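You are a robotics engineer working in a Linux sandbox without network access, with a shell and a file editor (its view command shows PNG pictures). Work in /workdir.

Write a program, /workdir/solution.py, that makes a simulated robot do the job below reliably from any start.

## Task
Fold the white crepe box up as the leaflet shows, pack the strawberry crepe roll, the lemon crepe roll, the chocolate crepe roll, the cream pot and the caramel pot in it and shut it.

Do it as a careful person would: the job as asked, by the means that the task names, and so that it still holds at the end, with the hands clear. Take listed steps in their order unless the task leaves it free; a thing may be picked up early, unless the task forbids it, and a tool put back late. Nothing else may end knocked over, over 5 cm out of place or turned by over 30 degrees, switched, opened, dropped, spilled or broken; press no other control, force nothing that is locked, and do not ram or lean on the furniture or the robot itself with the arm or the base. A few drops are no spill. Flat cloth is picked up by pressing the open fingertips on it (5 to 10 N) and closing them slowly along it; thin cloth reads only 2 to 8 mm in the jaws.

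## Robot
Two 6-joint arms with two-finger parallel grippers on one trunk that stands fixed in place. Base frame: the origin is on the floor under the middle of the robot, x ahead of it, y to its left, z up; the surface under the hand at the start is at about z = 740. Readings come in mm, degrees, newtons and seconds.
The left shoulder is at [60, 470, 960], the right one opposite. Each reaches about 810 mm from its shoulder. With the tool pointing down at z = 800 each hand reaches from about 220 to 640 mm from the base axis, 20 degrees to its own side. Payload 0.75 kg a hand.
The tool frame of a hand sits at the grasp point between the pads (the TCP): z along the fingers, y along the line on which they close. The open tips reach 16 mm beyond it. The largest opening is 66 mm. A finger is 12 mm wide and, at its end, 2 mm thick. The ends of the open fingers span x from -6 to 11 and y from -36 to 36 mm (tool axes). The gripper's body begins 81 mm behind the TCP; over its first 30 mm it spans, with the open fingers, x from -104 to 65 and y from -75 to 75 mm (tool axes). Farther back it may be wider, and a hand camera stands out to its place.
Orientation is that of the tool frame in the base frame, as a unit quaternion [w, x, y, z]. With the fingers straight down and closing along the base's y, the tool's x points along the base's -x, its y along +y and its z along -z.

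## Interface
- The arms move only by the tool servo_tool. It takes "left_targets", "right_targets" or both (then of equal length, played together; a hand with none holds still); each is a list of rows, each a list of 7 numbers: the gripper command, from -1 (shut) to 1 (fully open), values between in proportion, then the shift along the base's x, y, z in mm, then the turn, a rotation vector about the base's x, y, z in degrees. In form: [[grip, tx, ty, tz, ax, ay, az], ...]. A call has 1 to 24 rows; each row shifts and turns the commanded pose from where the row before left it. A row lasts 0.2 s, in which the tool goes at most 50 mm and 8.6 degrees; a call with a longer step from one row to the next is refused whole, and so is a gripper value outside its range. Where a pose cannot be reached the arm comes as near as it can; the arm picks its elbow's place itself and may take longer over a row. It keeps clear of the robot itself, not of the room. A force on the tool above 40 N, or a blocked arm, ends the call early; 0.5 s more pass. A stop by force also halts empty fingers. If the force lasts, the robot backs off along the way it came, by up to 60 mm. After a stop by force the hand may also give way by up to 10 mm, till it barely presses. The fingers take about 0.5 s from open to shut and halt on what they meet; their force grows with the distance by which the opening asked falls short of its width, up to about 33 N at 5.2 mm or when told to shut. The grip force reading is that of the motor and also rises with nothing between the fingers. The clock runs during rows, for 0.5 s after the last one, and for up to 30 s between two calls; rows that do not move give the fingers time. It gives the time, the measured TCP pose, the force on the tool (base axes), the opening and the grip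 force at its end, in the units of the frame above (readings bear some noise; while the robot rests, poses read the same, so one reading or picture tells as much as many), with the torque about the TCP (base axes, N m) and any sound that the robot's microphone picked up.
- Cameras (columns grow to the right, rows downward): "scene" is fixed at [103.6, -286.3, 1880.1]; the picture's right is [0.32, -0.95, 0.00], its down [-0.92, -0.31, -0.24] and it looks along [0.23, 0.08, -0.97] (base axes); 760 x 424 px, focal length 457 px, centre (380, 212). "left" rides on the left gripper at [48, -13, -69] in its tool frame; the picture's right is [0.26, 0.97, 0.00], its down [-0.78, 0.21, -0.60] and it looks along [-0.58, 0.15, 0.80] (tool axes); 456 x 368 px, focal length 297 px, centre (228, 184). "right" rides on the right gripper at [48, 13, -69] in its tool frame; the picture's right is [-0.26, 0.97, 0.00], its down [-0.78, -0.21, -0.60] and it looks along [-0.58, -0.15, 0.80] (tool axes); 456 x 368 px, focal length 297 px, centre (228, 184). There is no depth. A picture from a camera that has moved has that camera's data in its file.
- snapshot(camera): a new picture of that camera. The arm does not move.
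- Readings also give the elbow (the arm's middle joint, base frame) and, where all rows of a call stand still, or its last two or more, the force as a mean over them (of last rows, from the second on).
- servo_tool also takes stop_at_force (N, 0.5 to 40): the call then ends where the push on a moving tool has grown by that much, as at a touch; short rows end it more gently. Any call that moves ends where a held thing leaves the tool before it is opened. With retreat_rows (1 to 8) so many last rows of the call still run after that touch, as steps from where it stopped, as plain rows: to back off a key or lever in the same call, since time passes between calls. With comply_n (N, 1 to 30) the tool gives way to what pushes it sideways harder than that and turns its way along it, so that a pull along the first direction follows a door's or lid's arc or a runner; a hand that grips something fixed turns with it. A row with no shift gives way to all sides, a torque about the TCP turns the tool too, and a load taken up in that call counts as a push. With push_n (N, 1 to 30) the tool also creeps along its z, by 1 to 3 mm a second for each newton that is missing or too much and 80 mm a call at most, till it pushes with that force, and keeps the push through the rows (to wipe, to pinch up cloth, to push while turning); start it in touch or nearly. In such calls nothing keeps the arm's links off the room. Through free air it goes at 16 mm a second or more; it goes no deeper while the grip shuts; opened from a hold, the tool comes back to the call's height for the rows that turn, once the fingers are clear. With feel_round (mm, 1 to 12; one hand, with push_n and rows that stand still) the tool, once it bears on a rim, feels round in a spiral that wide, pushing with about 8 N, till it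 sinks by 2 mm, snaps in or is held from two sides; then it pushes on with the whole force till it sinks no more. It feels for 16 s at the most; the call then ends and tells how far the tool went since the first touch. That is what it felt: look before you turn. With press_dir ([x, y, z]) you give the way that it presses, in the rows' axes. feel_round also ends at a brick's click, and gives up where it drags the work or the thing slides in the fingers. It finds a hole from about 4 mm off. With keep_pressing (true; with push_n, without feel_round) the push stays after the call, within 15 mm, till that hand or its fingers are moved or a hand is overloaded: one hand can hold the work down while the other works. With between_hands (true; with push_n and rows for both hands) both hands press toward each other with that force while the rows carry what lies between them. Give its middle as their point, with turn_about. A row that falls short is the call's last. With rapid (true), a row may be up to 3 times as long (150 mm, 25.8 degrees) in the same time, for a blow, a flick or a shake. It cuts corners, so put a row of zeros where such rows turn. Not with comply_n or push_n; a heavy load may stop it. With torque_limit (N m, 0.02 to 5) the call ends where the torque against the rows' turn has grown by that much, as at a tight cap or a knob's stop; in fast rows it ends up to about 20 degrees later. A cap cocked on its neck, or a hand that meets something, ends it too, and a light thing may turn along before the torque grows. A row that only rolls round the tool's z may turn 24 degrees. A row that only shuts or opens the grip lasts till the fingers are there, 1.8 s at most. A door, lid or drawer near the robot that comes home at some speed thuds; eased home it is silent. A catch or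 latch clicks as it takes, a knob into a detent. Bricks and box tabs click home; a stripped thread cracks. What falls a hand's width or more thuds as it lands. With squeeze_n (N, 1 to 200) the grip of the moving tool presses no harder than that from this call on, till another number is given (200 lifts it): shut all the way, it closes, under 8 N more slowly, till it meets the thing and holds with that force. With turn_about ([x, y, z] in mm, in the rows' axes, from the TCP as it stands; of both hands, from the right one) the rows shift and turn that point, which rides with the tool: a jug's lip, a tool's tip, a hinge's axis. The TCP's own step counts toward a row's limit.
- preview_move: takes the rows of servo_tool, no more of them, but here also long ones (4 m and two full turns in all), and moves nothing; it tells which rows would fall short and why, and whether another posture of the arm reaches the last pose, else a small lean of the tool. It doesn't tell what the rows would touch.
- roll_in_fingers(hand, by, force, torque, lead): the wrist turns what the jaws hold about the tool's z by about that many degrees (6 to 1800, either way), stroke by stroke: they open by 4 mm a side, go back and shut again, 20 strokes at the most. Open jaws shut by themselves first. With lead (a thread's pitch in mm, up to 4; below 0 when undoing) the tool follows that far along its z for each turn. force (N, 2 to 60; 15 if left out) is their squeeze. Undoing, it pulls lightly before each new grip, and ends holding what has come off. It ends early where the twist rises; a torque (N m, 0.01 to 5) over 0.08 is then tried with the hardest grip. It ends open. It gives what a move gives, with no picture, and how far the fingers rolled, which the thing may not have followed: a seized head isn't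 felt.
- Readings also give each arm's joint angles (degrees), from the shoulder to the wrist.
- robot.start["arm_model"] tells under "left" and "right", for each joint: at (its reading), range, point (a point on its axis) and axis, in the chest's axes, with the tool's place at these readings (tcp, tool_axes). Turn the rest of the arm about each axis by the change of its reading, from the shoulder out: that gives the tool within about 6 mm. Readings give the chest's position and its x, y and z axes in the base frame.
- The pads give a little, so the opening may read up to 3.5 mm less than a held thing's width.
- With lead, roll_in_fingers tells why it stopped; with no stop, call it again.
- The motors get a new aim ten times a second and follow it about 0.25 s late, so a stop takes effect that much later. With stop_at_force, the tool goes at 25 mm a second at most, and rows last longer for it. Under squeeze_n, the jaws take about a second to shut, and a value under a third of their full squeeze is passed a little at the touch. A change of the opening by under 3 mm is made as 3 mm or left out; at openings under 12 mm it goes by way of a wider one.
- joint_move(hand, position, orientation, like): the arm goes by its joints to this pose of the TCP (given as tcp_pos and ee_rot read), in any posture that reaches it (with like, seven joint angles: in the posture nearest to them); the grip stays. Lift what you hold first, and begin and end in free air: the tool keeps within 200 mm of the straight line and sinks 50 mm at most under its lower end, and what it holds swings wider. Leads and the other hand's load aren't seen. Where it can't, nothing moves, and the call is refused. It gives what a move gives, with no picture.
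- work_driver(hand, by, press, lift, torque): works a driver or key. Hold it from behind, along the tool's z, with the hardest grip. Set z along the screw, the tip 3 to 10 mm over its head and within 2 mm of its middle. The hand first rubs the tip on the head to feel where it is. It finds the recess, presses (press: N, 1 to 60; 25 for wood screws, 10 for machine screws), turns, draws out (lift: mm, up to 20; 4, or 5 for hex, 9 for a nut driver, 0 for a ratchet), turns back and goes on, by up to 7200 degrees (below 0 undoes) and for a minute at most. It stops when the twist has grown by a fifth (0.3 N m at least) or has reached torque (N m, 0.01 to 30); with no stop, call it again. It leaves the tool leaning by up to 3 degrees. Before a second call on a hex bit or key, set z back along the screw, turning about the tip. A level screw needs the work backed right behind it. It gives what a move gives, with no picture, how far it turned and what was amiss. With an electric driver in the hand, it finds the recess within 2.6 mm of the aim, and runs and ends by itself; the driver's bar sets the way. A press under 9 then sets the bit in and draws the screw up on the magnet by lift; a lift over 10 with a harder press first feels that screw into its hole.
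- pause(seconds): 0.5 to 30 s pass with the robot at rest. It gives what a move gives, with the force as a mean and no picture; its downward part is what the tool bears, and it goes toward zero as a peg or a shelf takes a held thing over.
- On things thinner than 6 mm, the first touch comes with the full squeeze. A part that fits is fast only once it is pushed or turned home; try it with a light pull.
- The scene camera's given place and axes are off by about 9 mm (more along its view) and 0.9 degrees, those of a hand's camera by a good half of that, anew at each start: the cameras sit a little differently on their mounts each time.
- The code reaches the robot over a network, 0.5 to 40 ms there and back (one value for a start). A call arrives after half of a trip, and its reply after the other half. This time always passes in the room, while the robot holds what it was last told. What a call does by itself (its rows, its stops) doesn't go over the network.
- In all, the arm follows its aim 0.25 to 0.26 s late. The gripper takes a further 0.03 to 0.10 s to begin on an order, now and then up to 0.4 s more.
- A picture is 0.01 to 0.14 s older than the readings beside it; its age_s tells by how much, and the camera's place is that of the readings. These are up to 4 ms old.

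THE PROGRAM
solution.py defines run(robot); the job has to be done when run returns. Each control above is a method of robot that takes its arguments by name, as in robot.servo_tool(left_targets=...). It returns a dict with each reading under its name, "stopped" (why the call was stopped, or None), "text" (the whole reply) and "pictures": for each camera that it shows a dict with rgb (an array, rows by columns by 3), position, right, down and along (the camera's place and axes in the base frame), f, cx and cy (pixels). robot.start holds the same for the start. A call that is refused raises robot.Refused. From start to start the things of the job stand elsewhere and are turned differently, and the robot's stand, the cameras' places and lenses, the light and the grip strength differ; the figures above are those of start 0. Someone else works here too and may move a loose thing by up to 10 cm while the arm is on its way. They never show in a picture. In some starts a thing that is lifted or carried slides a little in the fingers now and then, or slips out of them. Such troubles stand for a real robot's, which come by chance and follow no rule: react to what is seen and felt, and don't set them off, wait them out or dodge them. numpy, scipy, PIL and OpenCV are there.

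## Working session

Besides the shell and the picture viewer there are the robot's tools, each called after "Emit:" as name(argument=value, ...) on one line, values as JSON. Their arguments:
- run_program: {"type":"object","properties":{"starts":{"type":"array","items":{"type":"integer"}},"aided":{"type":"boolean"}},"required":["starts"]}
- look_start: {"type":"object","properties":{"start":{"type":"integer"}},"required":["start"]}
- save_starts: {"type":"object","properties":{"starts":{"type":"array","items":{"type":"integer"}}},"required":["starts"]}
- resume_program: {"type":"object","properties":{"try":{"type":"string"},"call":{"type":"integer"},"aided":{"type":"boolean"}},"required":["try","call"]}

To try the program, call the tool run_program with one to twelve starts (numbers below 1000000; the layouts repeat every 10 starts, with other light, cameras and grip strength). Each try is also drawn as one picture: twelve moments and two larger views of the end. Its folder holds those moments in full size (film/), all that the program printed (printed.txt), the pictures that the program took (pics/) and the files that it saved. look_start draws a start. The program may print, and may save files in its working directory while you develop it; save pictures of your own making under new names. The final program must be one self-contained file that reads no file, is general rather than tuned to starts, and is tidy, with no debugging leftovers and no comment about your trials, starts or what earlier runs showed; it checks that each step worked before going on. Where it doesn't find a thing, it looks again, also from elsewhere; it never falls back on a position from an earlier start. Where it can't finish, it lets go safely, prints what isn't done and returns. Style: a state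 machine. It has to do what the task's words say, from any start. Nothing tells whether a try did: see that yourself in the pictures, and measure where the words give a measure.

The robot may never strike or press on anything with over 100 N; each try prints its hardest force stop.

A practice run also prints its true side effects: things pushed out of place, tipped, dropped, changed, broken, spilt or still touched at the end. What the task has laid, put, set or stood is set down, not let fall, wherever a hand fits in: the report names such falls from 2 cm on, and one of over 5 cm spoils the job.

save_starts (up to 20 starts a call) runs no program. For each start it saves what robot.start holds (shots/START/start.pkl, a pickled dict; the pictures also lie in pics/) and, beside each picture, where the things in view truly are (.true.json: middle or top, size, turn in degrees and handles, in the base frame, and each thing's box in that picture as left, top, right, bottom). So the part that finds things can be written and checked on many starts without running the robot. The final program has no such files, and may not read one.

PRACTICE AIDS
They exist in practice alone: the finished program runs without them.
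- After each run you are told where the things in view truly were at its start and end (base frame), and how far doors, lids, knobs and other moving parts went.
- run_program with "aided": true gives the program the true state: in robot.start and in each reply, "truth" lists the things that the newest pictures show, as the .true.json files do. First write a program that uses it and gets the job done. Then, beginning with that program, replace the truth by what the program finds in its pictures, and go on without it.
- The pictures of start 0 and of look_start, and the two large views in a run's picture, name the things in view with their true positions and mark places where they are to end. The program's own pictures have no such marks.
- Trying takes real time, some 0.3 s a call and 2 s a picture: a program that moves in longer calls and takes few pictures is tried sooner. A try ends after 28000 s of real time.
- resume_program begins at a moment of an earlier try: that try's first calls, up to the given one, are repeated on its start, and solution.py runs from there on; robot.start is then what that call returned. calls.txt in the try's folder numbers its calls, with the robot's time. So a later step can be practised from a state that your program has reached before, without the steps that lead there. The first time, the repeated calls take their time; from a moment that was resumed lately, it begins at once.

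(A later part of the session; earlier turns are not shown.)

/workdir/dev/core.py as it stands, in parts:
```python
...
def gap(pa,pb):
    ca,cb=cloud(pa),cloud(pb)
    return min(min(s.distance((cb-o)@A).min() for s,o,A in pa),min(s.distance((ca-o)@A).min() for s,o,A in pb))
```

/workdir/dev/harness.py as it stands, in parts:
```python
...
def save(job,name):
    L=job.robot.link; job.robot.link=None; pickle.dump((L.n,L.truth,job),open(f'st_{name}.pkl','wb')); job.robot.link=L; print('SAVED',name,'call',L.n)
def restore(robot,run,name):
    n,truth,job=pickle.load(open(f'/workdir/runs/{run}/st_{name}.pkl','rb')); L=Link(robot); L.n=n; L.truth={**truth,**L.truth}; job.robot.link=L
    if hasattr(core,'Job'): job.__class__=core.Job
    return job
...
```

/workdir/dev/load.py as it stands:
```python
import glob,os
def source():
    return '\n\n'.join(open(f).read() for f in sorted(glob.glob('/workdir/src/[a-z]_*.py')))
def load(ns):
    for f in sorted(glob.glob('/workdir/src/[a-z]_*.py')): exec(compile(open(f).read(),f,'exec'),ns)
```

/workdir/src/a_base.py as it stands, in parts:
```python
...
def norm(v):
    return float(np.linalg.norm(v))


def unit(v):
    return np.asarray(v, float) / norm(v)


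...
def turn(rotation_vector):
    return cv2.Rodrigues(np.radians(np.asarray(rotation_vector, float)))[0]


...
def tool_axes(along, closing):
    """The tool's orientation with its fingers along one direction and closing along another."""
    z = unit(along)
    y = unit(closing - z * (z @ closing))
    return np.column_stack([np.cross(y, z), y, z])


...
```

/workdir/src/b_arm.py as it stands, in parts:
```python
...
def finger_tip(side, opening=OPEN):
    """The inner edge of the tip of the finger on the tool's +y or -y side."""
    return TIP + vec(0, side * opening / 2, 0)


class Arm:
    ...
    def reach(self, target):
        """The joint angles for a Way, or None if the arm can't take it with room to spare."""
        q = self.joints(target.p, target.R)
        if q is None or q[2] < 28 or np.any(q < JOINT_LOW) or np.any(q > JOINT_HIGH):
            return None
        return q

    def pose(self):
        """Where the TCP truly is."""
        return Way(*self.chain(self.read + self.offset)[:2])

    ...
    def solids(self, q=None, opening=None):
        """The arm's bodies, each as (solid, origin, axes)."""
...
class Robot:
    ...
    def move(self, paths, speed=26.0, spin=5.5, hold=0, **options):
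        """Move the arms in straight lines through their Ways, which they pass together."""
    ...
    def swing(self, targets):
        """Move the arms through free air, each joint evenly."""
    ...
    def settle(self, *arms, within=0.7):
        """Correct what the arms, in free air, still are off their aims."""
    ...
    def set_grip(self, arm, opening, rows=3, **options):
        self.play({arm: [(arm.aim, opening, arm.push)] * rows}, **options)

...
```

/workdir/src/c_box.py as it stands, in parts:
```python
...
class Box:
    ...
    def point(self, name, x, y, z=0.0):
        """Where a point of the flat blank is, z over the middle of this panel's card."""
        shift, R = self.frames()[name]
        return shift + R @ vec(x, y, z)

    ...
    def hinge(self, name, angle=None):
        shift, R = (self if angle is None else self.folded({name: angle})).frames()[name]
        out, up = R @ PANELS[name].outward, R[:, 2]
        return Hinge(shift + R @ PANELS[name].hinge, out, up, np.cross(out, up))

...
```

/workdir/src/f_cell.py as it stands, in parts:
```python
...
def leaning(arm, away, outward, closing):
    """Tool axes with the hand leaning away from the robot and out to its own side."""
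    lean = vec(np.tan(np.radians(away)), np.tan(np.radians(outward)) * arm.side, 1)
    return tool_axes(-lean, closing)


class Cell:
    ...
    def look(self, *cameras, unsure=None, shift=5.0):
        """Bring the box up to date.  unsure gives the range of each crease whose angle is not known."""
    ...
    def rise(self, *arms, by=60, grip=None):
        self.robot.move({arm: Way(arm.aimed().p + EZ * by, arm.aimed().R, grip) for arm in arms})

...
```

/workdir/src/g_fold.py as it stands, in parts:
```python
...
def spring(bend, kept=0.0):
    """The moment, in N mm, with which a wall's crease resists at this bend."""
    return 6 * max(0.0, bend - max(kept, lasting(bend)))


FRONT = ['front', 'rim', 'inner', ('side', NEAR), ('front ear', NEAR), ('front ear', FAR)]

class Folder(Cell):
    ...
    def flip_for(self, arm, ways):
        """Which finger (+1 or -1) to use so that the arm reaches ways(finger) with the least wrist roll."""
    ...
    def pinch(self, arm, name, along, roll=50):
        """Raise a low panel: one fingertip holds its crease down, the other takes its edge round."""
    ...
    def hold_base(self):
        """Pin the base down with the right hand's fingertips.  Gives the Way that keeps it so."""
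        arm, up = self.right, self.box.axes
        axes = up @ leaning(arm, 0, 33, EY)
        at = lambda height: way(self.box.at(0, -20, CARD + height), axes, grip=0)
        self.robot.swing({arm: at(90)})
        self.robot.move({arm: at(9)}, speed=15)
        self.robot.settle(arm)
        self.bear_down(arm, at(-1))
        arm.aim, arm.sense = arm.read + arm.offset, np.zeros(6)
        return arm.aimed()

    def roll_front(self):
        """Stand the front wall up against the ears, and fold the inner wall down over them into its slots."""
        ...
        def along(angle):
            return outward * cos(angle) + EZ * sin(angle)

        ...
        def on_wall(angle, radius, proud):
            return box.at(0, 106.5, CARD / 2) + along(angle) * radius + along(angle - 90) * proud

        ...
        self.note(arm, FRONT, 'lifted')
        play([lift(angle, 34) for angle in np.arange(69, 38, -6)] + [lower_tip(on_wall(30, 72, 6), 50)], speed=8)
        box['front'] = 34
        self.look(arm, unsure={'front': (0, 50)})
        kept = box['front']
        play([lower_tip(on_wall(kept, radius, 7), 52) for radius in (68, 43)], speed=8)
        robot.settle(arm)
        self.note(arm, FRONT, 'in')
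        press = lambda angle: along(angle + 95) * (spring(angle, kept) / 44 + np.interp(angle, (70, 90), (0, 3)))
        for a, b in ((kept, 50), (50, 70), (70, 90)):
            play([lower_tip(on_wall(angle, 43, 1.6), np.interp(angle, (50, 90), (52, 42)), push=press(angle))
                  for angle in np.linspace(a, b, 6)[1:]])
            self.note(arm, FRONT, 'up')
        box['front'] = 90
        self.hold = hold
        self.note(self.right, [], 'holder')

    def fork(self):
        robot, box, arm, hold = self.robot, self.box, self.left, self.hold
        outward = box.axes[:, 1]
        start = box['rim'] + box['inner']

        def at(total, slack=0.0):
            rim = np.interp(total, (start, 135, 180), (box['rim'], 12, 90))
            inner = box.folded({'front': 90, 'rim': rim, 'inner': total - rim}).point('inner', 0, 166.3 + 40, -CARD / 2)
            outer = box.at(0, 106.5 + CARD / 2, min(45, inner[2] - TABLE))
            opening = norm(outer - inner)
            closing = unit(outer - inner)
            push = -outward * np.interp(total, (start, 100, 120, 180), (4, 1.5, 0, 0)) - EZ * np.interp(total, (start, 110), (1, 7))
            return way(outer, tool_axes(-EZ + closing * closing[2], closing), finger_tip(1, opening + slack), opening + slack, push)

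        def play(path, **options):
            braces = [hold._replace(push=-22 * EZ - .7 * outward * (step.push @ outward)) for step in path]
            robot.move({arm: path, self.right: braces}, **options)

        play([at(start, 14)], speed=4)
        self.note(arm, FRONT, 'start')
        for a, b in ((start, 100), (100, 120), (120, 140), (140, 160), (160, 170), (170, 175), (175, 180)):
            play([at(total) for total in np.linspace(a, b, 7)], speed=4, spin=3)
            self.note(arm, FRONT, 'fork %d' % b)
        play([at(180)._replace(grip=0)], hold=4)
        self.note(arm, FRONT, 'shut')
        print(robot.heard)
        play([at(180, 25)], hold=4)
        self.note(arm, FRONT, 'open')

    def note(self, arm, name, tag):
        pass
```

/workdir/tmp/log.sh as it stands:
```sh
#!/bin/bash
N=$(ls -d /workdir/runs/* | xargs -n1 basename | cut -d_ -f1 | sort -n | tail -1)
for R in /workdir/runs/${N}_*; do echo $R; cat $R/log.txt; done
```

```bash
cd /workdir; python3 - <<'E'
s=open('src/g_fold.py').read()
a=s.index("    def fork(self):"); b=s.index("    def note(self")
s=s[:a]+'''    def fork(self):
        """Straddle the front wall and draw the inner wall down over the ears, where it hooks."""
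        robot, box, arm, hold = self.robot, self.box, self.left, self.hold
        outward = box.axes[:, 1]
        start = box['rim'] + box['inner']

        def at(total, slack=0.0, down=7.0):
            rim = np.interp(total, (start, 135, 180), (box['rim'], 10, 58))
            inner = box.folded({'front': 90, 'rim': rim, 'inner': total - rim}).point('inner', 0, 166.3 + 40, -CARD / 2)
            outer = box.at(0, 106.5 + CARD / 2, min(45, inner[2] - TABLE))
            opening, closing = min(OPEN, norm(outer - inner) + slack), unit(outer - inner)
            push = -outward * np.interp(total, (start, 100, 120), (4, 1.5, 0)) - EZ * np.interp(total, (start, 110), (1, down))
            return way(outer, tool_axes(-EZ + closing * closing[2], closing), finger_tip(1, opening), opening, push)

        def play(path, **options):
            braces = [hold._replace(push=-22 * EZ - .7 * outward * (step.push @ outward)) for step in path]
            robot.move({arm: path, self.right: braces}, **options)

        play([at(start, 14)], speed=4)
        for a, b in ((start, 120), (120, 150), (150, 175)):
            play([at(total) for total in np.linspace(a, b, 9)], speed=4, spin=3)
            self.note(arm, FRONT, 'fork %d' % b)
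        play([at(total, 4, 0) for total in np.linspace(170, 125, 6)], speed=6)
        self.note(arm, FRONT, 'back')
        clear = at(120)._replace(grip=OPEN, push=ZERO)
        play([clear, clear._replace(p=clear.p + 80 * EZ)], speed=12)
        self.note(arm, FRONT, 'clear')
        self.rise(self.right, by=100)
        box['front'], box['rim'] = 86, 25
        self.look(arm, self.right, unsure={'inner': (70, 125)})

    def seat_tabs(self):
        """Push the inner wall upright and press on the rim, so that the tabs go into their slots."""
        robot, box, presser, pusher = self.robot, self.box, self.left, self.right
        across, outward = box.axes[:, 0], box.axes[:, 1]
        start = box['rim'] + box['inner']

        def press(height, push=ZERO):
            axes = tool_axes(-EZ - .12 * outward, across)
            return way(box.at(50, 106.5 - 3, 56.4 + height), axes, grip=14, push=push)

        def sweep(total, gap=0.0, force=0.0):
            rim = np.interp(total, (start, 180), (box['rim'], 75))
            folded = box.folded({'front': 89, 'rim': rim, 'inner': total - rim})
            normal = folded.hinge('inner').up
            place = folded.point('inner', -15, 166.3 + 39, -CARD / 2 - 1.5 - gap)
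            return way(place, box.axes @ leaning(pusher, 0, 47, EY), grip=0, push=normal * force)

        robot.swing({presser: press(70), pusher: sweep(start, 70)})
        self.look(presser, pusher, shift=3)
        robot.move({presser: press(12), pusher: sweep(start, 12)}, speed=15)
        robot.settle(presser, pusher)
        robot.move({presser: press(2, -10 * EZ)}, speed=2.5)
        self.note(presser, FRONT, 'landed')
        totals = np.linspace(start, 180, 9)
        robot.move({presser: press(2, -16 * EZ - 4 * outward),
                    pusher: [sweep(total, 0, np.interp(total, (start, 180), (2, 9))) for total in totals]}, speed=4)
        self.note(presser, FRONT, 'swept'); self.note(pusher, [], '')
        for force in (22, 28, 34):
            robot.move({presser: press(0, -force * EZ - 5 * outward), pusher: sweep(180, 0, 10)}, hold=2)
            self.note(presser, FRONT, 'pressed %d' % force)
        print(robot.heard)
        robot.move({presser: press(0, -25 * EZ), pusher: sweep(180, 15)}, speed=5)
        self.note(presser, FRONT, 'off')
        robot.move({presser: [press(8), press(70)], pusher: [sweep(180, 15), sweep(start, 70)]}, speed=12)
        self.note(presser, FRONT, 'free')
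        box['front'] = box['rim'] = box['inner'] = 90
        self.look(presser, pusher)

'''+s[b:]
open('src/g_fold.py','w').write(s)
E
cat > tmp/t1.py <<'E'
import sys; sys.path.insert(0,'/workdir/dev')
from core import *
box=Box(385,6,0)
for n,a in {('side',NEAR):87,('side',FAR):87,'front':90,'rim':80,'inner':100}.items(): box[n]=a
for s in (NEAR,FAR):
    for e in ('front ear','back ear'): box[e,s]=88
L,R=Arm('left'),Arm('right')
for flip in (1,-1):
  P=way(box.at(50,103.5,56.4),tool_axes(-EZ-.12*EY,EX*flip))
  q=L.reach(P); print('L',flip,q, P.R[:,0])
  for h,y in ((15,95),(35,65),(80,20)):
    W=way(box.at(-15,y,h),leaning(R,0,47,EY)); qr=R.reach(W)
    if q is not None: print(qr,W.R[:,0],gap(L.solids(q,14),R.solids(qr,0)),gap(R.solids(qr,0)[:4],box.solids()))
E
python3 tmp/t1.py
```

```text
L 1 [ 42.   40.2  77.6   6.   57.8 -51. ] [ 0.   1.  -0.1]
[52.9 54.8 72.5 66.9 28.7 -1.3] [-1.  0.  0.] 6.37232685510898 11.319883748643102
[50.8 48.5 81.3 70.8 29.3 -7.3] [-1.  0.  0.] -4.853814151022178 20.217291327705297
[47.3 37.8 92.3 70.5 31.8 -9.6] [-1.  0.  0.] 10.447021939468868 28.89558014628986
L -1 [ 41.5  39.6  78.8   6.1  57.2 128.4] [ 0.  -1.   0.1]
[52.9 54.8 72.5 66.9 28.7 -1.3] [-1.  0.  0.] 3.500000000000025 11.319883748643102
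[50.8 48.5 81.3 70.8 29.3 -7.3] [-1.  0.  0.] 3.500000000000046 20.217291327705297
[47.3 37.8 92.3 70.5 31.8 -9.6] [-1.  0.  0.] 35.930536762300505 28.89558014628986
```

```bash
cd /workdir; sed -i 's/axes = tool_axes(-EZ - .12 \* outward, across)/axes = tool_axes(-EZ - .12 * outward, -across)/; s/box.at(50, 106.5 - 3, 56.4 + height)/box.at(62, 106.5 - 3, 56.4 + height)/; s/folded.point(.inner., -15, 166.3 + 39/folded.point('"'inner'"', -18, 166.3 + 39/' src/g_fold.py; grep -n "62, 106.5\|-18, 166" src/g_fold.py
cat > solution.py <<'E'
import sys; sys.path.insert(0,'/workdir/dev')
from harness import *
@experiment
def run(robot):
    j=restore(robot,'064_start3','frontup'); r=j.robot; L,R=r.arms
    j.box.pose[0]=386
    j.fork(); save(j,'forked'); j.seat_tabs(); save(j,'seated')
E
```

```text
243:            return way(box.at(62, 106.5 - 3, 56.4 + height), axes, grip=14, push=push)
249:            place = folded.point('inner', -18, 166.3 + 39, -CARD / 2 - 1.5 - gap)
```

Emit:
resume_program(try="064_start3", call=247, aided=true)

```text
start 3: the program ran to its end; ended at 501 s after 25 calls; force stops 0; side effects: none; picture: runs/067_start3/film.png
truly, at the start (base frame, mm): white crepe box middle [446.0, 94.0, 741.0], turned -174.0 degrees; strawberry crepe roll middle [510.0, 460.0, 750.0], turned 2.0 degrees; white crepe box inside top [446.0, 93.0, 743.0], turned -174.0 degrees; lemon crepe roll middle [376.0, 347.0, 750.0], turned 18.0 degrees; chocolate crepe roll middle [641.0, -338.0, 750.0], turned 161.0 degrees; cream pot middle [482.0, -394.0, 750.0], turned 10.0 degrees; caramel pot middle [545.0, -498.0, 750.0], turned -169.0 degrees; white crepe box right side middle [319.0, 81.0, 741.0], turned to 0.0 degrees (shut 90.0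, open 0.0); white crepe box right back ear middle [332.0, -51.0, 741.0], turned to 0.0 degrees (shut 90.0, open 0.0); white crepe box right lid wing middle [356.0, -181.0, 741.0], turned to 0.0 degrees (shut 90.0, open 0.0); white crepe box right front ear middle [305.0, 213.0, 741.0], turned to -0.0 degrees (shut 90.0, open 0.0); white crepe box back wall middle [460.0, -38.0, 741.0], turned to -0.0 degrees (shut 90.0, open 0.0); white crepe box front wall middle [433.0, 227.0, 741.0], turned to -0.0 degrees (shut 90.0, open 0.0); white crepe box lid middle [473.0, -166.0, 741.0], turned to 0.0 degrees (shut 90.0, open 0.0); white crepe box wall top middle [430.0, 257.0, 741.0], turned to -0.0 degrees (shut 90.0, open 0.0); white crepe box inner wall middle [427.0, 286.0, 741.0], turned to 0.0 degrees (shut 90.0, open 0.0)
truly, at the end (base frame, mm): white crepe box middle [378.0, 7.0, 742.0], turned 176.0 degrees; strawberry crepe roll middle [510.0, 460.0, 750.0], turned 2.0 degrees; lemon crepe roll middle [366.0, 381.0, 750.0], turned 0.0 degrees; chocolate crepe roll middle [641.0, -338.0, 750.0], turned 161.0 degrees; cream pot middle [488.0, -395.0, 750.0], turned 8.0 degrees; caramel pot middle [545.0, -498.0, 750.0], turned -169.0 degrees; white crepe box inner wall middle [387.0, 130.0, 802.0], turned to 75.0 degrees (shut 90.0, open 0.0); white crepe box left front ear middle [461.0, 107.0, 771.0], turned to 85.5 degrees (shut 90.0, open 0.0); white crepe box right front ear middle [311.0, 119.0, 771.0], turned to 83.9 degrees (shut 90.0, open 0.0); white crepe box front wall middle [387.0, 131.0, 761.0], turned to 48.2 degrees (shut 90.0, open 0.0); white crepe box right side middle [274.0, 15.0, 768.0], turned to 84.6 degrees (shut 90.0, open 0.0);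 white crepe box left side middle [482.0, 0.0, 768.0], turned to 83.6 degrees (shut 90.0, open 0.0); white crepe box right back ear middle [295.0, -92.0, 771.0], turned to 85.8 degrees (shut 90.0, open 0.0); white crepe box left back ear middle [445.0, -105.0, 771.0], turned to 83.1 degrees (shut 90.0, open 0.0); white crepe box back wall middle [368.0, -126.0, 742.0], turned to -0.0 degrees (shut 90.0, open 0.0); white crepe box lid middle [358.0, -253.0, 741.0], turned to 0.0 degrees (shut 90.0, open 0.0)
truly, parts that move: white crepe box right side turns from 90 (shut) to 0 (open) degrees: 0 at the start, 0 to 90.5 on the way, 84.6 at the end; white crepe box right back ear turns from 90 (shut) to 0 (open) degrees: 0 at the start, 0 to 85.9 on the way, 85.8 at the end; white crepe box right lid wing turns from 90 (shut) to 0 (open) degrees: 0 at the start, 0 to 0 on the way, 0 at the end; white crepe box right front ear turns from 90 (shut) to 0 (open) degrees: -0 at the start, -0 to 88.3 on the way, 83.9 at the end; white crepe box back wall turns from 90 (shut) to 0 (open) degrees: -0 at the start, -0 to 0.1 on the way, -0 at the end; white crepe box front wall turns from 90 (shut) to 0 (open) degrees: -0 at the start, -0 to 92 on the way, 48.2 at the end; white crepe box lid turns from 90 (shut) to 0 (open) degrees: 0 at the start, 0 to 0 on the way, 0 at the end; white crepe box wall top turns from 90 (shut) to 0 (open) degrees: -0 at the start, -0 to 49.6 on the way, 22.3 at the end
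```

```bash
cd /workdir; tmp/log.sh
```

```text
/workdir/runs/067_start3
[249] fork 120 l at [380.6  96.1 778. ] err [-6.1  0.4 -4.7] F [-2.8  2.7  3.9] ex [ 21.6 -23.3 -34.5] op 37.8 front=89.0 rim=7.5 inner=120.2 sN=84.8 feN=103.8 feF=89.4
!! 250 ['stopped in row 9 (left hand): the held thing left the tool; the commanded pose is now the measured one']
[251] fork 150 l at [379.8 100.1 763.2] err [-6.9 -1.6 -3.7] F [  8.3 -14.3  -1.6] ex [  8.7  -7.8 -15.2] op 26.6 front=90.3 rim=25.9 inner=125.9 sN=86.6 feN=103.8 feF=89.8
[252] fork 175 l at [379.5 106.5 758.9] err [-7.3 -2.2 -0.2] F [ 4.3 -9.2 -0.4] ex [  7.8  -6.6 -14.9] op 12.8 front=90.5 rim=49.6 inner=122.8 sN=87.3 feN=103.8 feF=89.9
[253] back l at [383.5  96.5 775.7] err [-3.2  2.  -4. ] F [-0.1  0.1 -6.2] ex [ 7.7 -9.2 -7.8] op 40.3 front=85.4 rim=29.7 inner=100.9 sN=87.0 feN=103.8 feF=89.1
[254] clear l at [385.4  99.1 859.3] err [-1.3  3.4 -3.4] F [ 0.9 -0.7 -5.2] ex [  7.8 -10.2  -6.2] op 65.9 front=51.2 rim=22.0 inner=75.0 sN=84.5 feN=103.8 feF=85.5
[257 t480] look l51:0.24 r8:0.46 box [386.4  12.   -0.4] [384.0, 4.0, 741.0] 180.0  front=84/51 rim=25/22 inner=82/75 sN=83/84 feN=83/104 beN=84/86 sF=85/84 feF=87/85 beF=84/83
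SAVED forked call 257
[260 t484] look l22:0.18 r11:0.02 box [387.1  11.9  -0.5] [384.0, 4.0, 741.0] 180.0  front=84/51 rim=24/22 inner=82/75 sN=83/84 feN=83/84 beN=84/86 sF=84/84 feF=87/85 beF=84/83
[264] landed l at [448.5 118.  797.8] err [-1.5  3.1 -0.6] F [ 0.1  0.7 13.4] ex [-0.8  0.4 -4.5] op 13.8 front=47.5 rim=25.2 inner=90.8 sN=84.5 feN=83.9 feF=85.6
[265] swept l at [448.5 117.5 794.3] err [-1.4  2.6 -4.1] F [ 2.9  4.1 13.8] ex [-6.6  1.8 -2.4] op 13.4 front=47.5 rim=27.1 inner=95.1 sN=89.8 feN=88.3 feF=90.4
[265]  r at [353.5 116.5 755.4] err [-16.4   7.2  -2.3] F [ -7.  -12.2   3.5] ex [-0.9  1.1  1.2] op 0.0
[266] pressed 22 l at [448.6 117.7 793.9] err [-1.4  2.8 -2.5] F [ 5.2  1.4 23.2] ex [-6.2  0.4 -9.9] op 13.8 front=47.2 rim=27.7 inner=95.1 sN=90.3 feN=88.1 feF=90.2
[267] pressed 28 l at [448.6 117.9 793.9] err [-1.4  3.  -2.5] F [ 1.7  4.1 23.3] ex [ -6.4   0.8 -14. ] op 13.4 front=47.0 rim=28.0 inner=94.9 sN=90.4 feN=87.7 feF=89.8
[268] pressed 34 l at [448.6 118.2 793.8] err [-1.3  3.3 -2.6] F [ 1.4  4.1 25. ] ex [ -5.    0.4 -15. ] op 13.4 front=46.7 rim=28.2 inner=94.7 sN=90.5 feN=87.4 feF=89.3
[]
[269] off l at [448.6 118.6 793.6] err [-1.3  3.7 -2.8] F [ 7.5 -4.9 24.1] ex [ -5.3   4.1 -15.9] op 13.4 front=46.5 rim=28.3 inner=94.7 sN=90.5 feN=87.4 feF=88.8
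[270] free l at [450.5 114.6 864.8] err [ 0.6 -0.3 -1.6] F [ 0.2 -1.4 -6. ] ex [ 0.2 -0.1  0.8] op 13.8 front=48.2 rim=22.3 inner=75.0 sN=84.6 feN=83.9 feF=85.5
[272 t501] look l62:0.42 r13:0.32 box [387.5   9.   -0.7] [378.0, 7.0, 742.0] 176.0  front=92/48 rim=91/22 inner=91/75 sN=83/85 feN=83/84 beN=84/86 sF=84/84 feF=87/86 beF=84/83
SAVED seated call 272
```

```bash
cd /workdir; cat > tmp/t1.py <<'E'
import sys; sys.path.insert(0,'/workdir/dev')
from core import *
import itertools
box=Box(385,6,0)
for n,a in {('side',NEAR):87,('side',FAR):87,'front':90,'rim':80,'inner':100}.items(): box[n]=a
for s in (NEAR,FAR):
    for e in ('front ear','back ear'): box[e,s]=88
L,R=Arm('left'),Arm('right')
res=[]
for xf,xp in ((0,-75),(0,75),(25,-70),(45,-60),(-30,70),(-45,60)):
  F=way(box.at(xf,103.2,17),tool_axes(-EZ,EY)); q=L.reach(F); SL=L.solids(q,10)
  for away,out,cl in itertools.product((-30,-15,0,15,30),(35,45,52),(EY,EX,-EX)):
    W=way(box.at(xp,106,57),leaning(R,away,out,cl)); qr=R.reach(W)
    if qr is None: continue
    SR=R.solids(qr,0)
    res.append((xf,xp,round(gap(SL,SR),1),round(gap(SR[:4],box.solids()),1),away,out,cl,qr))
for key in sorted({r[:2] for r in res}):
    for r in sorted([r for r in res if r[:2]==key],key=lambda r:-r[2])[:5]: print(*r)
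E
python3 tmp/t1.py
```

```text
-45 60 -4.2 7.6 0 52 [-1. -0. -0.] [ 47.   60.9  53.2  58.6  39.  -81.7]
-45 60 -9.1 16.3 0 52 [0. 1. 0.] [46.8 61.2 52.8 58.7 39.2  8. ]
-45 60 -11.3 18.5 -15 52 [0. 1. 0.] [49.6 56.4 63.2 64.1 25.  -9.1]
-45 60 -11.4 8.2 0 45 [-1. -0. -0.] [ 48.2  62.4  46.   43.1  43.6 -66.3]
-45 60 -14.3 20.2 -15 52 [-1. -0. -0.] [ 49.9  56.1  63.4  63.9  24.8 -87. ]
-30 70 -5.8 -0.8 0 52 [-1. -0. -0.] [ 46.3  62.7  49.4  56.8  40.6 -79.7]
-30 70 -9.1 6.4 0 52 [0. 1. 0.] [46.  63.1 49.  56.9 40.8 10.1]
-30 70 -11.4 8.6 0 45 [-1. -0. -0.] [ 47.5  64.6  41.5  41.8  45.8 -64.9]
-30 70 -13.5 11.5 -15 52 [0. 1. 0.] [48.8 57.8 60.3 61.6 26.3 -6.7]
-30 70 -17.5 24.5 -15 45 [0. 1. 0.] [50.4 58.  55.7 38.8 28.6 16.1]
0 -75 11.2 22.3 -30 35 [1. 0. 0.] [  71.4   44.3   82.   -46.8   19.2 -150.5]
0 -75 9.8 15.7 -30 35 [-1. -0. -0.] [ 71.5  44.6  80.7 -45.   19.9  27.7]
0 -75 1.0 24.0 -15 35 [1. 0. 0.] [ 66.1  44.2  79.2   5.3  19.8 155.6]
0 -75 -3.2 25.1 -30 35 [0. 1. 0.] [ 71.2  44.4  81.1 -45.1  19.6 101. ]
0 -75 -4.7 -7.5 -15 52 [1. 0. 0.] [ 62.5  43.8  90.5 114.7  13.7  47.7]
0 75 -16.6 11.8 -15 52 [0. 1. 0.] [48.4 58.5 58.7 60.3 27.  -5.6]
0 75 -17.0 17.3 0 45 [0. 1. 0.] [46.9 66.2 38.6 41.2 47.2 25.7]
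0 75 -17.0 3.0 0 52 [0. 1. 0.] [45.7 64.1 46.9 55.9 41.7 11.1]
0 75 -17.7 1.7 0 52 [-1. -0. -0.] [ 45.9  63.7  47.3  55.9  41.4 -78.7]
0 75 -18.4 22.3 -15 45 [0. 1. 0.] [50.  58.8 54.1 38.2 29.4 16.6]
25 -70 23.5 22.1 -30 35 [1. 0. 0.] [  70.8   44.6   81.5  -45.7   19.  -152. ]
25 -70 18.5 14.3 -30 35 [-1. -0. -0.] [ 71.   44.9  80.2 -43.9  19.8  26.2]
25 -70 13.8 1.7 -15 52 [-1. -0. -0.] [  62.1   43.9   89.1  109.3   13.5 -126.9]
25 -70 10.4 22.7 -30 35 [0. 1. 0.] [ 70.7  44.7  80.6 -44.   19.5  99.5]
25 -70 8.4 24.0 -15 35 [1. 0. 0.] [ 65.5  44.6  78.5   6.1  20.2 154.4]
45 -60 30.6 19.8 -30 35 [1. 0. 0.] [  69.7   45.1   80.3  -43.3   18.8 -155.1]
45 -60 23.1 0.7 -15 52 [-1. -0. -0.] [  61.1   44.6   87.7  104.6   14.  -122.9]
45 -60 20.1 13.8 -30 35 [-1. -0. -0.] [ 69.9  45.4  79.1 -41.6  19.7  23.1]
45 -60 18.2 21.2 -15 35 [1. 0. 0.] [ 64.5  45.3  77.1   7.6  21.  152.3]
45 -60 16.4 19.4 -30 35 [0. 1. 0.] [ 69.6  45.3  79.5 -41.7  19.3  96.3]
```

```bash
cd /workdir; python3 - <<'E'
s=open('src/g_fold.py').read()
s=s.replace("FRONT = ['front'","LANE = 45.0         # how far beyond the box's middle the front wall is worked on\nFRONT = ['front'")
s=s.replace("way(self.box.at(0, -20, CARD + height), axes, grip=0)","way(self.box.at(LANE, -20, CARD + height), axes, grip=0)")
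s=s.replace("return box.at(0, 106.5, CARD / 2) + along(angle)","return box.at(LANE, 106.5, CARD / 2) + along(angle)")
s=s.replace("(spring(angle, kept) / 44 + np.interp(angle, (70, 90), (0, 3)))","spring(angle, kept) / 44")
s=s.replace(".point('inner', 0, 166.3 + 40, -CARD / 2)\n            outer = box.at(0, 106.5",".point('inner', LANE, 166.3 + 40, -CARD / 2)\n            outer = box.at(LANE, 106.5")
a=s.index("        play([at(total, 4, 0) for total in np.linspace(170, 125, 6)], speed=6)"); b=s.index("    def note(self")
s=s[:a]+'''        play([at(180, down=2)._replace(grip=0)], hold=4, squeeze_n=10)
        self.note(arm, FRONT, 'shut')
        box['front'], box['rim'], box['inner'] = 90, 58, 121

    def seat_tabs(self):
        """Press on the rim, while the left hand holds the walls together, till the tabs are in their slots."""
        robot, box, arm = self.robot, self.box, self.right
        axes = box.axes @ leaning(arm, -30, 35, -EX)
        at = lambda height, push=ZERO: way(box.at(-60, 107, 59 + height), axes, grip=0, push=push)
        self.rise(arm, by=60)
        robot.move({arm: at(45)._replace(p=at(45).p - 70 * box.axes[:, 1])})
        robot.move({arm: at(14)}, speed=15)
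        self.look(arm, shift=3)
        robot.move({arm: at(10)}, speed=15)
        robot.settle(arm)
        robot.move({arm: at(0, -10 * EZ)}, speed=2.5)
        self.note(arm, FRONT, 'landed')
        for force in (16, 22, 28, 34):
            robot.move({arm: at(-2, -force * EZ)}, hold=2)
            self.note(arm, FRONT, 'pressed %d' % force)
        print(robot.heard)
        self.note(self.left, [], 'fork')
        self.at = None

'''+s[b:]
open('src/g_fold.py','w').write(s)
E
cat > solution.py <<'E'
import sys; sys.path.insert(0,'/workdir/dev')
from harness import *
@experiment
def run(robot):
    j=restore(robot,'064_start3','ears'); r=j.robot; L,R=r.arms
    j.roll_front(); save(j,'frontup')
    j.fork(); save(j,'forked'); j.seat_tabs(); save(j,'seated')
E
```

```text
(no output)
```

Emit:
resume_program(try="064_start3", call=226, aided=true)

```text
start 3: the program ran to its end; ended at 488 s after 36 calls; force stops 0; side effects: takeaway front is still touched; takeaway roll is still touched; takeaway inner is still touched; picture: runs/068_start3/film.png
truly, at the start (base frame, mm): white crepe box middle [446.0, 94.0, 741.0], turned -174.0 degrees; strawberry crepe roll middle [510.0, 460.0, 750.0], turned 2.0 degrees; white crepe box inside top [446.0, 93.0, 743.0], turned -174.0 degrees; lemon crepe roll middle [376.0, 347.0, 750.0], turned 18.0 degrees; chocolate crepe roll middle [641.0, -338.0, 750.0], turned 161.0 degrees; cream pot middle [482.0, -394.0, 750.0], turned 10.0 degrees; caramel pot middle [545.0, -498.0, 750.0], turned -169.0 degrees; white crepe box right side middle [319.0, 81.0, 741.0], turned to 0.0 degrees (shut 90.0, open 0.0); white crepe box right back ear middle [332.0, -51.0, 741.0], turned to 0.0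 degrees (shut 90.0, open 0.0); white crepe box right lid wing middle [356.0, -181.0, 741.0], turned to 0.0 degrees (shut 90.0, open 0.0); white crepe box right front ear middle [305.0, 213.0, 741.0], turned to -0.0 degrees (shut 90.0, open 0.0); white crepe box back wall middle [460.0, -38.0, 741.0], turned to -0.0 degrees (shut 90.0, open 0.0); white crepe box front wall middle [433.0, 227.0, 741.0], turned to -0.0 degrees (shut 90.0, open 0.0); white crepe box lid middle [473.0, -166.0, 741.0], turned to 0.0 degrees (shut 90.0, open 0.0); white crepe box wall top middle [430.0, 257.0, 741.0], turned to -0.0 degrees (shut 90.0, open 0.0); white crepe box inner wall middle [427.0, 286.0, 741.0], turned to 0.0 degrees (shut 90.0, open 0.0)
truly, at the end (base frame, mm): white crepe box middle [388.0, 10.0, 744.0], turned 179.0 degrees; strawberry crepe roll middle [510.0, 460.0, 750.0], turned 2.0 degrees; white crepe box inside top [388.0, 8.0, 746.0], turned 179.0 degrees; lemon crepe roll middle [366.0, 381.0, 750.0], turned 0.0 degrees; chocolate crepe roll middle [641.0, -338.0, 750.0], turned 161.0 degrees; cream pot middle [488.0, -395.0, 750.0], turned 8.0 degrees; caramel pot middle [545.0, -498.0, 750.0], turned -169.0 degrees; white crepe box inner wall middle [390.0, 110.0, 772.0], turned to 117.0 degrees (shut 90.0, open 0.0); white crepe box front wall middle [390.0, 117.0, 768.0], turned to 90.3 degrees (shut 90.0, open 0.0); white crepe box wall top middle [390.0, 114.0, 796.0], turned to 62.6 degrees (shut 90.0, open 0.0); white crepe box right front ear middle [317.0, 115.0, 769.0], turned to 89.9 degrees (shut 90.0, open 0.0); white crepe box right side middle [285.0, 12.0, 771.0], turned to 88.0 degrees (shut 90.0, open 0.0); white crepe box left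 side middle [490.0, 8.0, 771.0], turned to 88.0 degrees (shut 90.0, open 0.0); white crepe box right back ear middle [312.0, -93.0, 774.0], turned to 85.8 degrees (shut 90.0, open 0.0); white crepe box left back ear middle [459.0, -98.0, 774.0], turned to 83.2 degrees (shut 90.0, open 0.0); white crepe box back wall middle [385.0, -124.0, 747.0], turned to -1.8 degrees (shut 90.0, open 0.0)
truly, parts that move: white crepe box right side turns from 90 (shut) to 0 (open) degrees: 0 at the start, 0 to 88 on the way, 88 at the end; white crepe box right back ear turns from 90 (shut) to 0 (open) degrees: 0 at the start, 0 to 85.8 on the way, 85.8 at the end; white crepe box right lid wing turns from 90 (shut) to 0 (open) degrees: 0 at the start, 0 to 0.1 on the way, 0.1 at the end; white crepe box right front ear turns from 90 (shut) to 0 (open) degrees: -0 at the start, -1.4 to 154.6 on the way, 89.9 at the end; white crepe box back wall turns from 90 (shut) to 0 (open) degrees: -0 at the start, -1.8 to 0.3 on the way, -1.8 at the end; white crepe box front wall turns from 90 (shut) to 0 (open) degrees: -0 at the start, -0 to 91.1 on the way, 90.3 at the end; white crepe box lid turns from 90 (shut) to 0 (open) degrees: 0 at the start, -0.1 to 0.1 on the way, 0 at the end; white crepe box wall top turns from 90 (shut) to 0 (open) degrees: -0 at the start, -0 to 62.6 on the way, 62.6 at the end
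```

```bash
cd /workdir; tmp/log.sh
```

```text
/workdir/runs/068_start3
[234 t441] look l77:0.56 box [391.2   6.    0.4] [387.0, 8.0, 741.0] 180.0  rim=-0/2 inner=74/74 sN=83/84 feN=83/84 beN=84/86 sF=84/84 feF=87/86 beF=84/83
[237] under l at [441.1 156.  765. ] err [5.6 9.5 1. ] F [-9.5  9.9 12.8] ex [  3.6  -7.6 -11. ] op 65.3 front=0.3 rim=2.5 inner=73.7 sN=84.0 feN=83.8 feF=85.5
[238] lifted l at [438.6 101.8 823.9] err [ 3.3 -2.4  5.5] F [-6.4  8.5  8.1] ex [ 3.9 -8.8 -9.5] op 65.6 front=77.9 rim=2.5 inner=73.7 sN=83.1 feN=87.4 feF=87.5
[240 t451] look l21:0.22 box [388.4   4.9   0.3] [388.0, 8.0, 741.0] 179.0  front=40/34 rim=-0/2 inner=75/74 sN=83/83 feN=83/84 beN=84/86 sF=84/83 feF=87/86 beF=84/83
[242] in l at [432.9 128.6 790. ] err [-0.  -0.3  0.3] F [ 2.6 -1.7 -6.1] ex [-2.5  2.5  3. ] op 65.9 front=34.2 rim=2.5 inner=73.5 sN=83.0 feN=83.9 feF=85.5
[243] up l at [432.8 121.5 798.8] err [-0.1  1.3 -0.7] F [ 0.6  3.1 -6.1] ex [-2.2  0.7  5. ] op 65.9 front=48.5 rim=2.5 inner=73.5 sN=83.0 feN=83.9 feF=85.5
[244] up l at [432.7 105.2 804.9] err [-0.2 -0.2 -0.7] F [ 0.4  4.1 -6.5] ex [ 0.1 -4.   2.3] op 65.9 front=70.2 rim=2.5 inner=73.5 sN=82.5 feN=85.8 feF=86.0
[245] up l at [430.7  87.9 807.2] err [-2.1 -0.8  0.5] F [-8.4 11.8  5.9] ex [  9.1 -15.   -6. ] op 65.9 front=91.0 rim=2.5 inner=73.5 sN=82.2 feN=95.1 feF=95.6
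[245] holder r at [433.3 -17.6 742.4] err [ 0.5 -1.4  0. ] F [-2.6 -5.8 22.8] ex [  0.1   4.8 -22.2] op 0.0
SAVED frontup call 245
[247] fork 120 l at [425.2  96.  777. ] err [-7.8  1.7 -5.7] F [-4.6  4.8  6.8] ex [ 22.8 -21.9 -29.1] op 37.4 front=89.8 rim=9.2 inner=118.8 sN=83.7 feN=89.6 feF=89.6
[248] fork 150 l at [426.2  99.7 770. ] err [-6.8 -0.6  3.1] F [-5.6  5.8 19.1] ex [ 26.6 -25.  -39.6] op 26.9 front=89.7 rim=25.1 inner=119.9 sN=85.4 feN=89.6 feF=89.6
[249] fork 175 l at [426.2 106.4 760.3] err [-6.7 -0.9  1.3] F [ 3.5 -5.1  3. ] ex [ 21.4 -19.3 -32.5] op 13.1 front=90.5 rim=49.2 inner=122.8 sN=87.3 feN=89.9 feF=89.9
[250] shut l at [426.2 107.5 759.4] err [-6.7 -1.3  1.1] F [ 4.7 -6.5  0.6] ex [ 21.7 -19.4 -28.2] op 10.6 front=90.5 rim=53.9 inner=122.0 sN=87.5 feN=90.0 feF=90.0
SAVED forked call 250
[254 t479] look r7:0.44 box [386.3   8.5   0. ] [387.0, 8.0, 742.0] 179.0  front=90/90 rim=58/59 inner=121/120 sN=82/88 feN=82/90 beN=84/86 sF=84/88 feF=87/90 beF=84/83
[258] landed r at [326.4 114.9 801.3] err [ 0.1 -0.6  2.3] F [-2.8 -4.7 18.3] ex [ -1.5  -3.1 -12.2] op 0.0 front=90.5 rim=60.0 inner=119.5 sN=87.9 feN=90.0 feF=90.0
[259] pressed 16 r at [326.6 115.4 801.1] err [ 0.4 -0.1  4.1] F [-3.7 -8.8 25. ] ex [ -0.2  -0.3 -22.4] op 0.0 front=90.4 rim=60.8 inner=118.8 sN=88.0 feN=90.0 feF=90.0
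[260] pressed 22 r at [326.7 116.2 800.9] err [0.4 0.7 3.9] F [-5.5 -9.4 31.6] ex [ -3.1  -6.7 -25.3] op 0.0 front=90.4 rim=61.6 inner=118.0 sN=88.0 feN=89.9 feF=89.9
[261] pressed 28 r at [326.7 116.1 800.8] err [0.4 0.7 3.8] F [ -5.4 -11.1  33.3] ex [ -2.   -4.3 -27.6] op 0.0 front=90.4 rim=62.1 inner=117.5 sN=88.0 feN=89.9 feF=89.9
[262] pressed 34 r at [326.8 116.2 800.7] err [0.6 0.8 3.7] F [-3.  -5.5 34.2] ex [ -1.7  -3.6 -29.2] op 0.0 front=90.3 rim=62.6 inner=117.0 sN=88.0 feN=89.9 feF=89.9
[]
[262] fork l at [427.2 110.8 758.8] err [-5.7  2.   0.5] F [ 2.7 -2.3 -1.2] ex [ 21.7 -20.5 -27.2] op 8.6
SAVED seated call 262
```

```bash
cd /workdir; cat runs/060_start3/solution.py; cat > solution.py <<'E'
import sys; sys.path.insert(0,'/workdir/dev')
from harness import *
def crease_roll(self, arm, along, bend, last):
        robot, start = self.robot, self.box['inner']+self.box['rim']; name='inner'
        press = -EZ * .5
        depth = min(self.box.lip(name, start)[2] - TABLE - 2, self.box.lip(name, 90)[2] - TABLE - 22)
        N=['front','rim','inner']
        def at(flip, angle, height=0.0, wide=0.0, grip=None, push=None):
            flat = self.box.hinge(name, 0); rim=np.interp(angle,(start,90,bend),(0,45,last))
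            axes = turn(flat.axis * max(0, angle - 90)) @ tool_axes(-flat.up, flat.out * flip)
            edge = self.box.folded({'rim':rim}).lip(name, angle-rim) + flat.axis * along + flat.up * height
            slant = min(angle, 90)
            opening = (depth * cos(slant) + CARD) / sin(slant)
            return way(edge, axes, finger_tip(flip, opening) - EZ * depth, opening + wide if grip is None else grip, push)
        flip = self.flip_for(arm, lambda flip: [at(flip, start), at(flip, bend), at(flip, start, 90)])
        robot.swing({arm: at(flip, start, 85, 16)})
        self.look(arm, shift=3)
        robot.move({arm: at(flip, start, 25, 16)}, speed=15)
        robot.settle(arm)
        robot.move({arm: at(flip, start, 1, 16)}, speed=6)
        half = max(start, 45)
        robot.move({arm: [at(flip, angle, 0, -7, push=8 * press) for angle in np.linspace(start, half, 5)]}, squeeze_n=18)
        robot.move({arm: [at(flip, angle, 0, -7, push=8 * press) for angle in np.linspace(half, 90, 9)]}, hold=1, squeeze_n=200)
        self.note(arm, N, 'closed')
        for a,b in ((90,110),(110,130),(130,bend)):
            robot.move({arm: [at(flip, angle, grip=0, push=9 * press) for angle in np.linspace(a,b,5)]})
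            self.note(arm, N, 'bent %d'%b)
        robot.move({arm: [at(flip, angle, grip=0, push=5 * press) for angle in np.linspace(bend,90,12)]})
        self.note(arm, N, 'back')
        robot.move({arm: at(flip, 90, grip=46)}, hold=2)
        robot.move({arm: at(flip, 90, 80, grip=46)})
        self.box[name] = 35; self.box['rim']=35
        self.look(arm, unsure={name: (10, 105)})
@experiment
def run(robot):
    j=restore(robot,'059_start3','creased'); r=j.robot; L,R=r.arms
    for _ in range(4):
        if j.box['inner']>22: break
        j.pinch(L,'inner',-18)
    save(j,'pinched')
    crease_roll(j,L,-18,142,82); save(j,'roll')
E
```

```text
import sys; sys.path.insert(0,'/workdir/dev')
from harness import *
@experiment
def run(robot):
    j=restore(robot,'059_start3','creased'); r=j.robot; L,R=r.arms
    j.raise_side(L,'inner',-18,140,[2]); save(j,'roll')
    j.drag(372,0,0,{L:('base',0,30),R:('lid',0,-260)}); j.look(L,R,shift=10); save(j,'placed2')
    j.fold_ears(NEAR); j.fold_ears(FAR); save(j,'ears')
```

Emit:
resume_program(try="059_start3", call=137, aided=true)

```text
start 3: the program ran to its end; ended at 345 s after 39 calls; force stops 0; side effects: none; picture: runs/069_start3/film.png
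truly, at the start (base frame, mm): white crepe box middle [446.0, 94.0, 741.0], turned -174.0 degrees; strawberry crepe roll middle [510.0, 460.0, 750.0], turned 2.0 degrees; white crepe box inside top [446.0, 93.0, 743.0], turned -174.0 degrees; lemon crepe roll middle [376.0, 347.0, 750.0], turned 18.0 degrees; chocolate crepe roll middle [641.0, -338.0, 750.0], turned 161.0 degrees; cream pot middle [482.0, -394.0, 750.0], turned 10.0 degrees; caramel pot middle [545.0, -498.0, 750.0], turned -169.0 degrees; white crepe box right side middle [319.0, 81.0, 741.0], turned to 0.0 degrees (shut 90.0, open 0.0); white crepe box right back ear middle [332.0, -51.0, 741.0], turned to 0.0 degrees (shut 90.0, open 0.0); white crepe box right lid wing middle [356.0, -181.0, 741.0], turned to 0.0 degrees (shut 90.0, open 0.0); white crepe box right front ear middle [305.0, 213.0, 741.0], turned to -0.0 degrees (shut 90.0, open 0.0); white crepe box back wall middle [460.0, -38.0, 741.0], turned to -0.0 degrees (shut 90.0, open 0.0); white crepe box front wall middle [433.0, 227.0, 741.0], turned to -0.0 degrees (shut 90.0, open 0.0); white crepe box lid middle [473.0, -166.0, 741.0], turned to 0.0 degrees (shut 90.0, open 0.0); white crepe box wall top middle [430.0, 257.0, 741.0], turned to -0.0 degrees (shut 90.0, open 0.0); white crepe box inner wall middle [427.0, 286.0, 741.0], turned to 0.0 degrees (shut 90.0, open 0.0)
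truly, at the end (base frame, mm): white crepe box middle [365.0, 137.0, 742.0], turned -177.0 degrees; strawberry crepe roll middle [510.0, 460.0, 750.0], turned 2.0 degrees; white crepe box inside top [365.0, 136.0, 743.0], turned -177.0 degrees; lemon crepe roll middle [366.0, 381.0, 750.0], turned -1.0 degrees; chocolate crepe roll middle [641.0, -338.0, 750.0], turned 161.0 degrees; cream pot middle [482.0, -394.0, 750.0], turned 10.0 degrees; caramel pot middle [545.0, -498.0, 750.0], turned -169.0 degrees; white crepe box inner wall middle [355.0, 312.0, 766.0], turned to 70.4 degrees (shut 90.0, open 0.0); white crepe box lid middle [380.0, -123.0, 741.0], turned to -0.0 degrees (shut 90.0, open 0.0); white crepe box wall top middle [356.0, 300.0, 742.0], turned to 1.3 degrees (shut 90.0, open 0.0); white crepe box front wall middle [357.0, 270.0, 742.0], turned to -0.1 degrees (shut 90.0, open 0.0); white crepe box right front ear middle [253.0, 264.0, 768.0], turned to -1.0 degrees (shut 90.0, open 0.0); white crepe box right lid wing middle [262.0, -134.0, 742.0], turned to 0.1 degrees (shut 90.0, open 0.0); white crepe box left front ear middle [463.0, 276.0, 768.0], turned to -1.0 degrees (shut 90.0, open 0.0); white crepe box lid flap middle [387.0, -247.0, 742.0], turned to 0.0 degrees (shut 90.0, open 0.0); white crepe box left lid wing middle [498.0, -120.0, 742.0], turned to 0.3 degrees (shut 90.0, open 0.0)
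truly, parts that move: white crepe box right side turns from 90 (shut) to 0 (open) degrees: 0 at the start, 0 to 83.5 on the way, 83.5 at the end; white crepe box right back ear turns from 90 (shut) to 0 (open) degrees: 0 at the start, -1 to 0 on the way, -1 at the end; white crepe box right lid wing turns from 90 (shut) to 0 (open) degrees: 0 at the start, 0 to 0.2 on the way, 0.1 at the end; white crepe box right front ear turns from 90 (shut) to 0 (open) degrees: -0 at the start, -1 to -0 on the way, -1 at the end; white crepe box back wall turns from 90 (shut) to 0 (open) degrees: -0 at the start, -0 to -0 on the way, -0 at the end; white crepe box front wall turns from 90 (shut) to 0 (open) degrees: -0 at the start, -0.3 to 0.1 on the way, -0.1 at the end; white crepe box lid turns from 90 (shut) to 0 (open) degrees: 0 at the start, 0 to 0 on the way, -0 at the end; white crepe box wall top turns from 90 (shut) to 0 (open) degrees: -0 at the start, -1.2 to 5.8 on the way, 1.3 at the end
```

```bash
cd /workdir; tmp/log.sh
```

```text
/workdir/runs/069_start3
[139 t285] look l67:0.89 box [368.2 136.3   3.5] [364.0, 137.0, 742.0] -177.0  sN=86/84 sF=84/83 feF=-0/-1
[144] landed l at [340.8 321.6 742.1] err [ 2.1 -0.2  1.5] F [-4.6  0.3 27.1] ex [ -0.8  -0.2 -22. ] op 63.4 inner=-0.0
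[145] squeezed l at [340.8 326.5 741.7] err [2.  4.7 1.1] F [-5.2  2.6 32.9] ex [  2.4  -5.2 -29.3] op 53.4 inner=0.2
[146] rolled l at [340.5 319.7 761.5] err [ 1.4  3.2 -0.3] F [-1.2  2.5 31.3] ex [  3.3  -6.7 -10.5] op 48.6 inner=48.5
[150 t305] look l64:0.98 box [367.7 136.8   3.7] [363.0, 137.0, 742.0] -176.0  inner=17/19 sN=86/84 sF=84/83 feF=-0/-1
[155] landed l at [336.3 322.9 742. ] err [-1.4  1.6  0.6] F [ 0.2 -0.7 30.9] ex [ -4.4   1.6 -10.9] op 63.4 inner=19.4
[156] squeezed l at [336.4 319.2 741.9] err [-1.3 -2.1  0.5] F [ 0.6 -4.2 27.3] ex [-6.2  4.7 -8.2] op 55.7 inner=19.4
[157] rolled l at [336.  312.2 760.7] err [-2.2 -1.1 -1.4] F [-4.1  2.4 29.8] ex [  4.7  -3.7 -11.2] op 44.5 inner=72.2
[161 t325] look l64:0.94 box [367.7 135.7   3.8] [363.0, 137.0, 742.0] -176.0  inner=33/35 sN=86/84 sF=84/83 feF=-0/-1
SAVED pinched call 161
[163 t326] look l65:0.91 box [368.6 135.8   3.9] [363.0, 137.0, 742.0] -176.0  inner=33/35 sN=86/84 sF=83/83 feF=-0/-1
[169] closed l at [343.7 301.1 773.7] err [4.2 2.6 2.9] F [-6.1  6.1 13.7] ex [  3.1  -4.5 -17.3] op 1.9 front=-0.1 rim=5.5 inner=84.5
[170] bent 110 l at [344.1 290.2 771.6] err [4.  1.3 1.3] F [-3.9  4.  10.4] ex [ 0.7 -3.  -4.7] op 1.9 front=-0.1 rim=4.4 inner=105.6
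[171] bent 130 l at [344.4 281.  766.5] err [ 3.7  0.9 -0.2] F [-3.   5.3  7.8] ex [-1.2 -1.8  0.9] op 1.9 front=-0.0 rim=5.8 inner=123.9
[172] bent 142 l at [344.1 276.9 761.9] err [ 3.1  1.4 -1.3] F [-3.   4.4  6.7] ex [-3.   0.1  0.7] op 1.9 front=-0.0 rim=5.8 inner=135.9
[173] back l at [341.6 300.7 773.8] err [2.1 2.2 3. ] F [ 6.3 -2.7  1. ] ex [  7.5  -5.8 -21.5] op 1.9 front=-0.1 rim=1.3 inner=89.5
[176 t345] look l63:0.75 box [367.8 136.6   3.5] [365.0, 137.0, 742.0] -177.0  rim=34/1 inner=37/70 sN=86/84 sF=81/83
SAVED roll call 176
```

```bash
cd /workdir; cp solution.py tmp/exp_crease_roll.py; cat > solution.py <<'E'
import sys; sys.path.insert(0,'/workdir/dev')
from harness import *
@experiment
def run(robot):
    j=restore(robot,'068_start3','seated'); r=j.robot; L,R=r.arms
    for k in range(3):
        r.set_grip(L,15,4); j.note(R,FRONT,'loose'); j.note(L,[],'')
        r.set_grip(L,0,5,squeeze_n=5); j.note(R,FRONT,'shut'); j.note(L,[],'')
        print(r.heard)
    r.set_grip(L,30,4,squeeze_n=200); j.note(R,FRONT,'open')
    j.rise(R,by=50); j.note(R,FRONT,'off')
E
```

```text
(no output)
```

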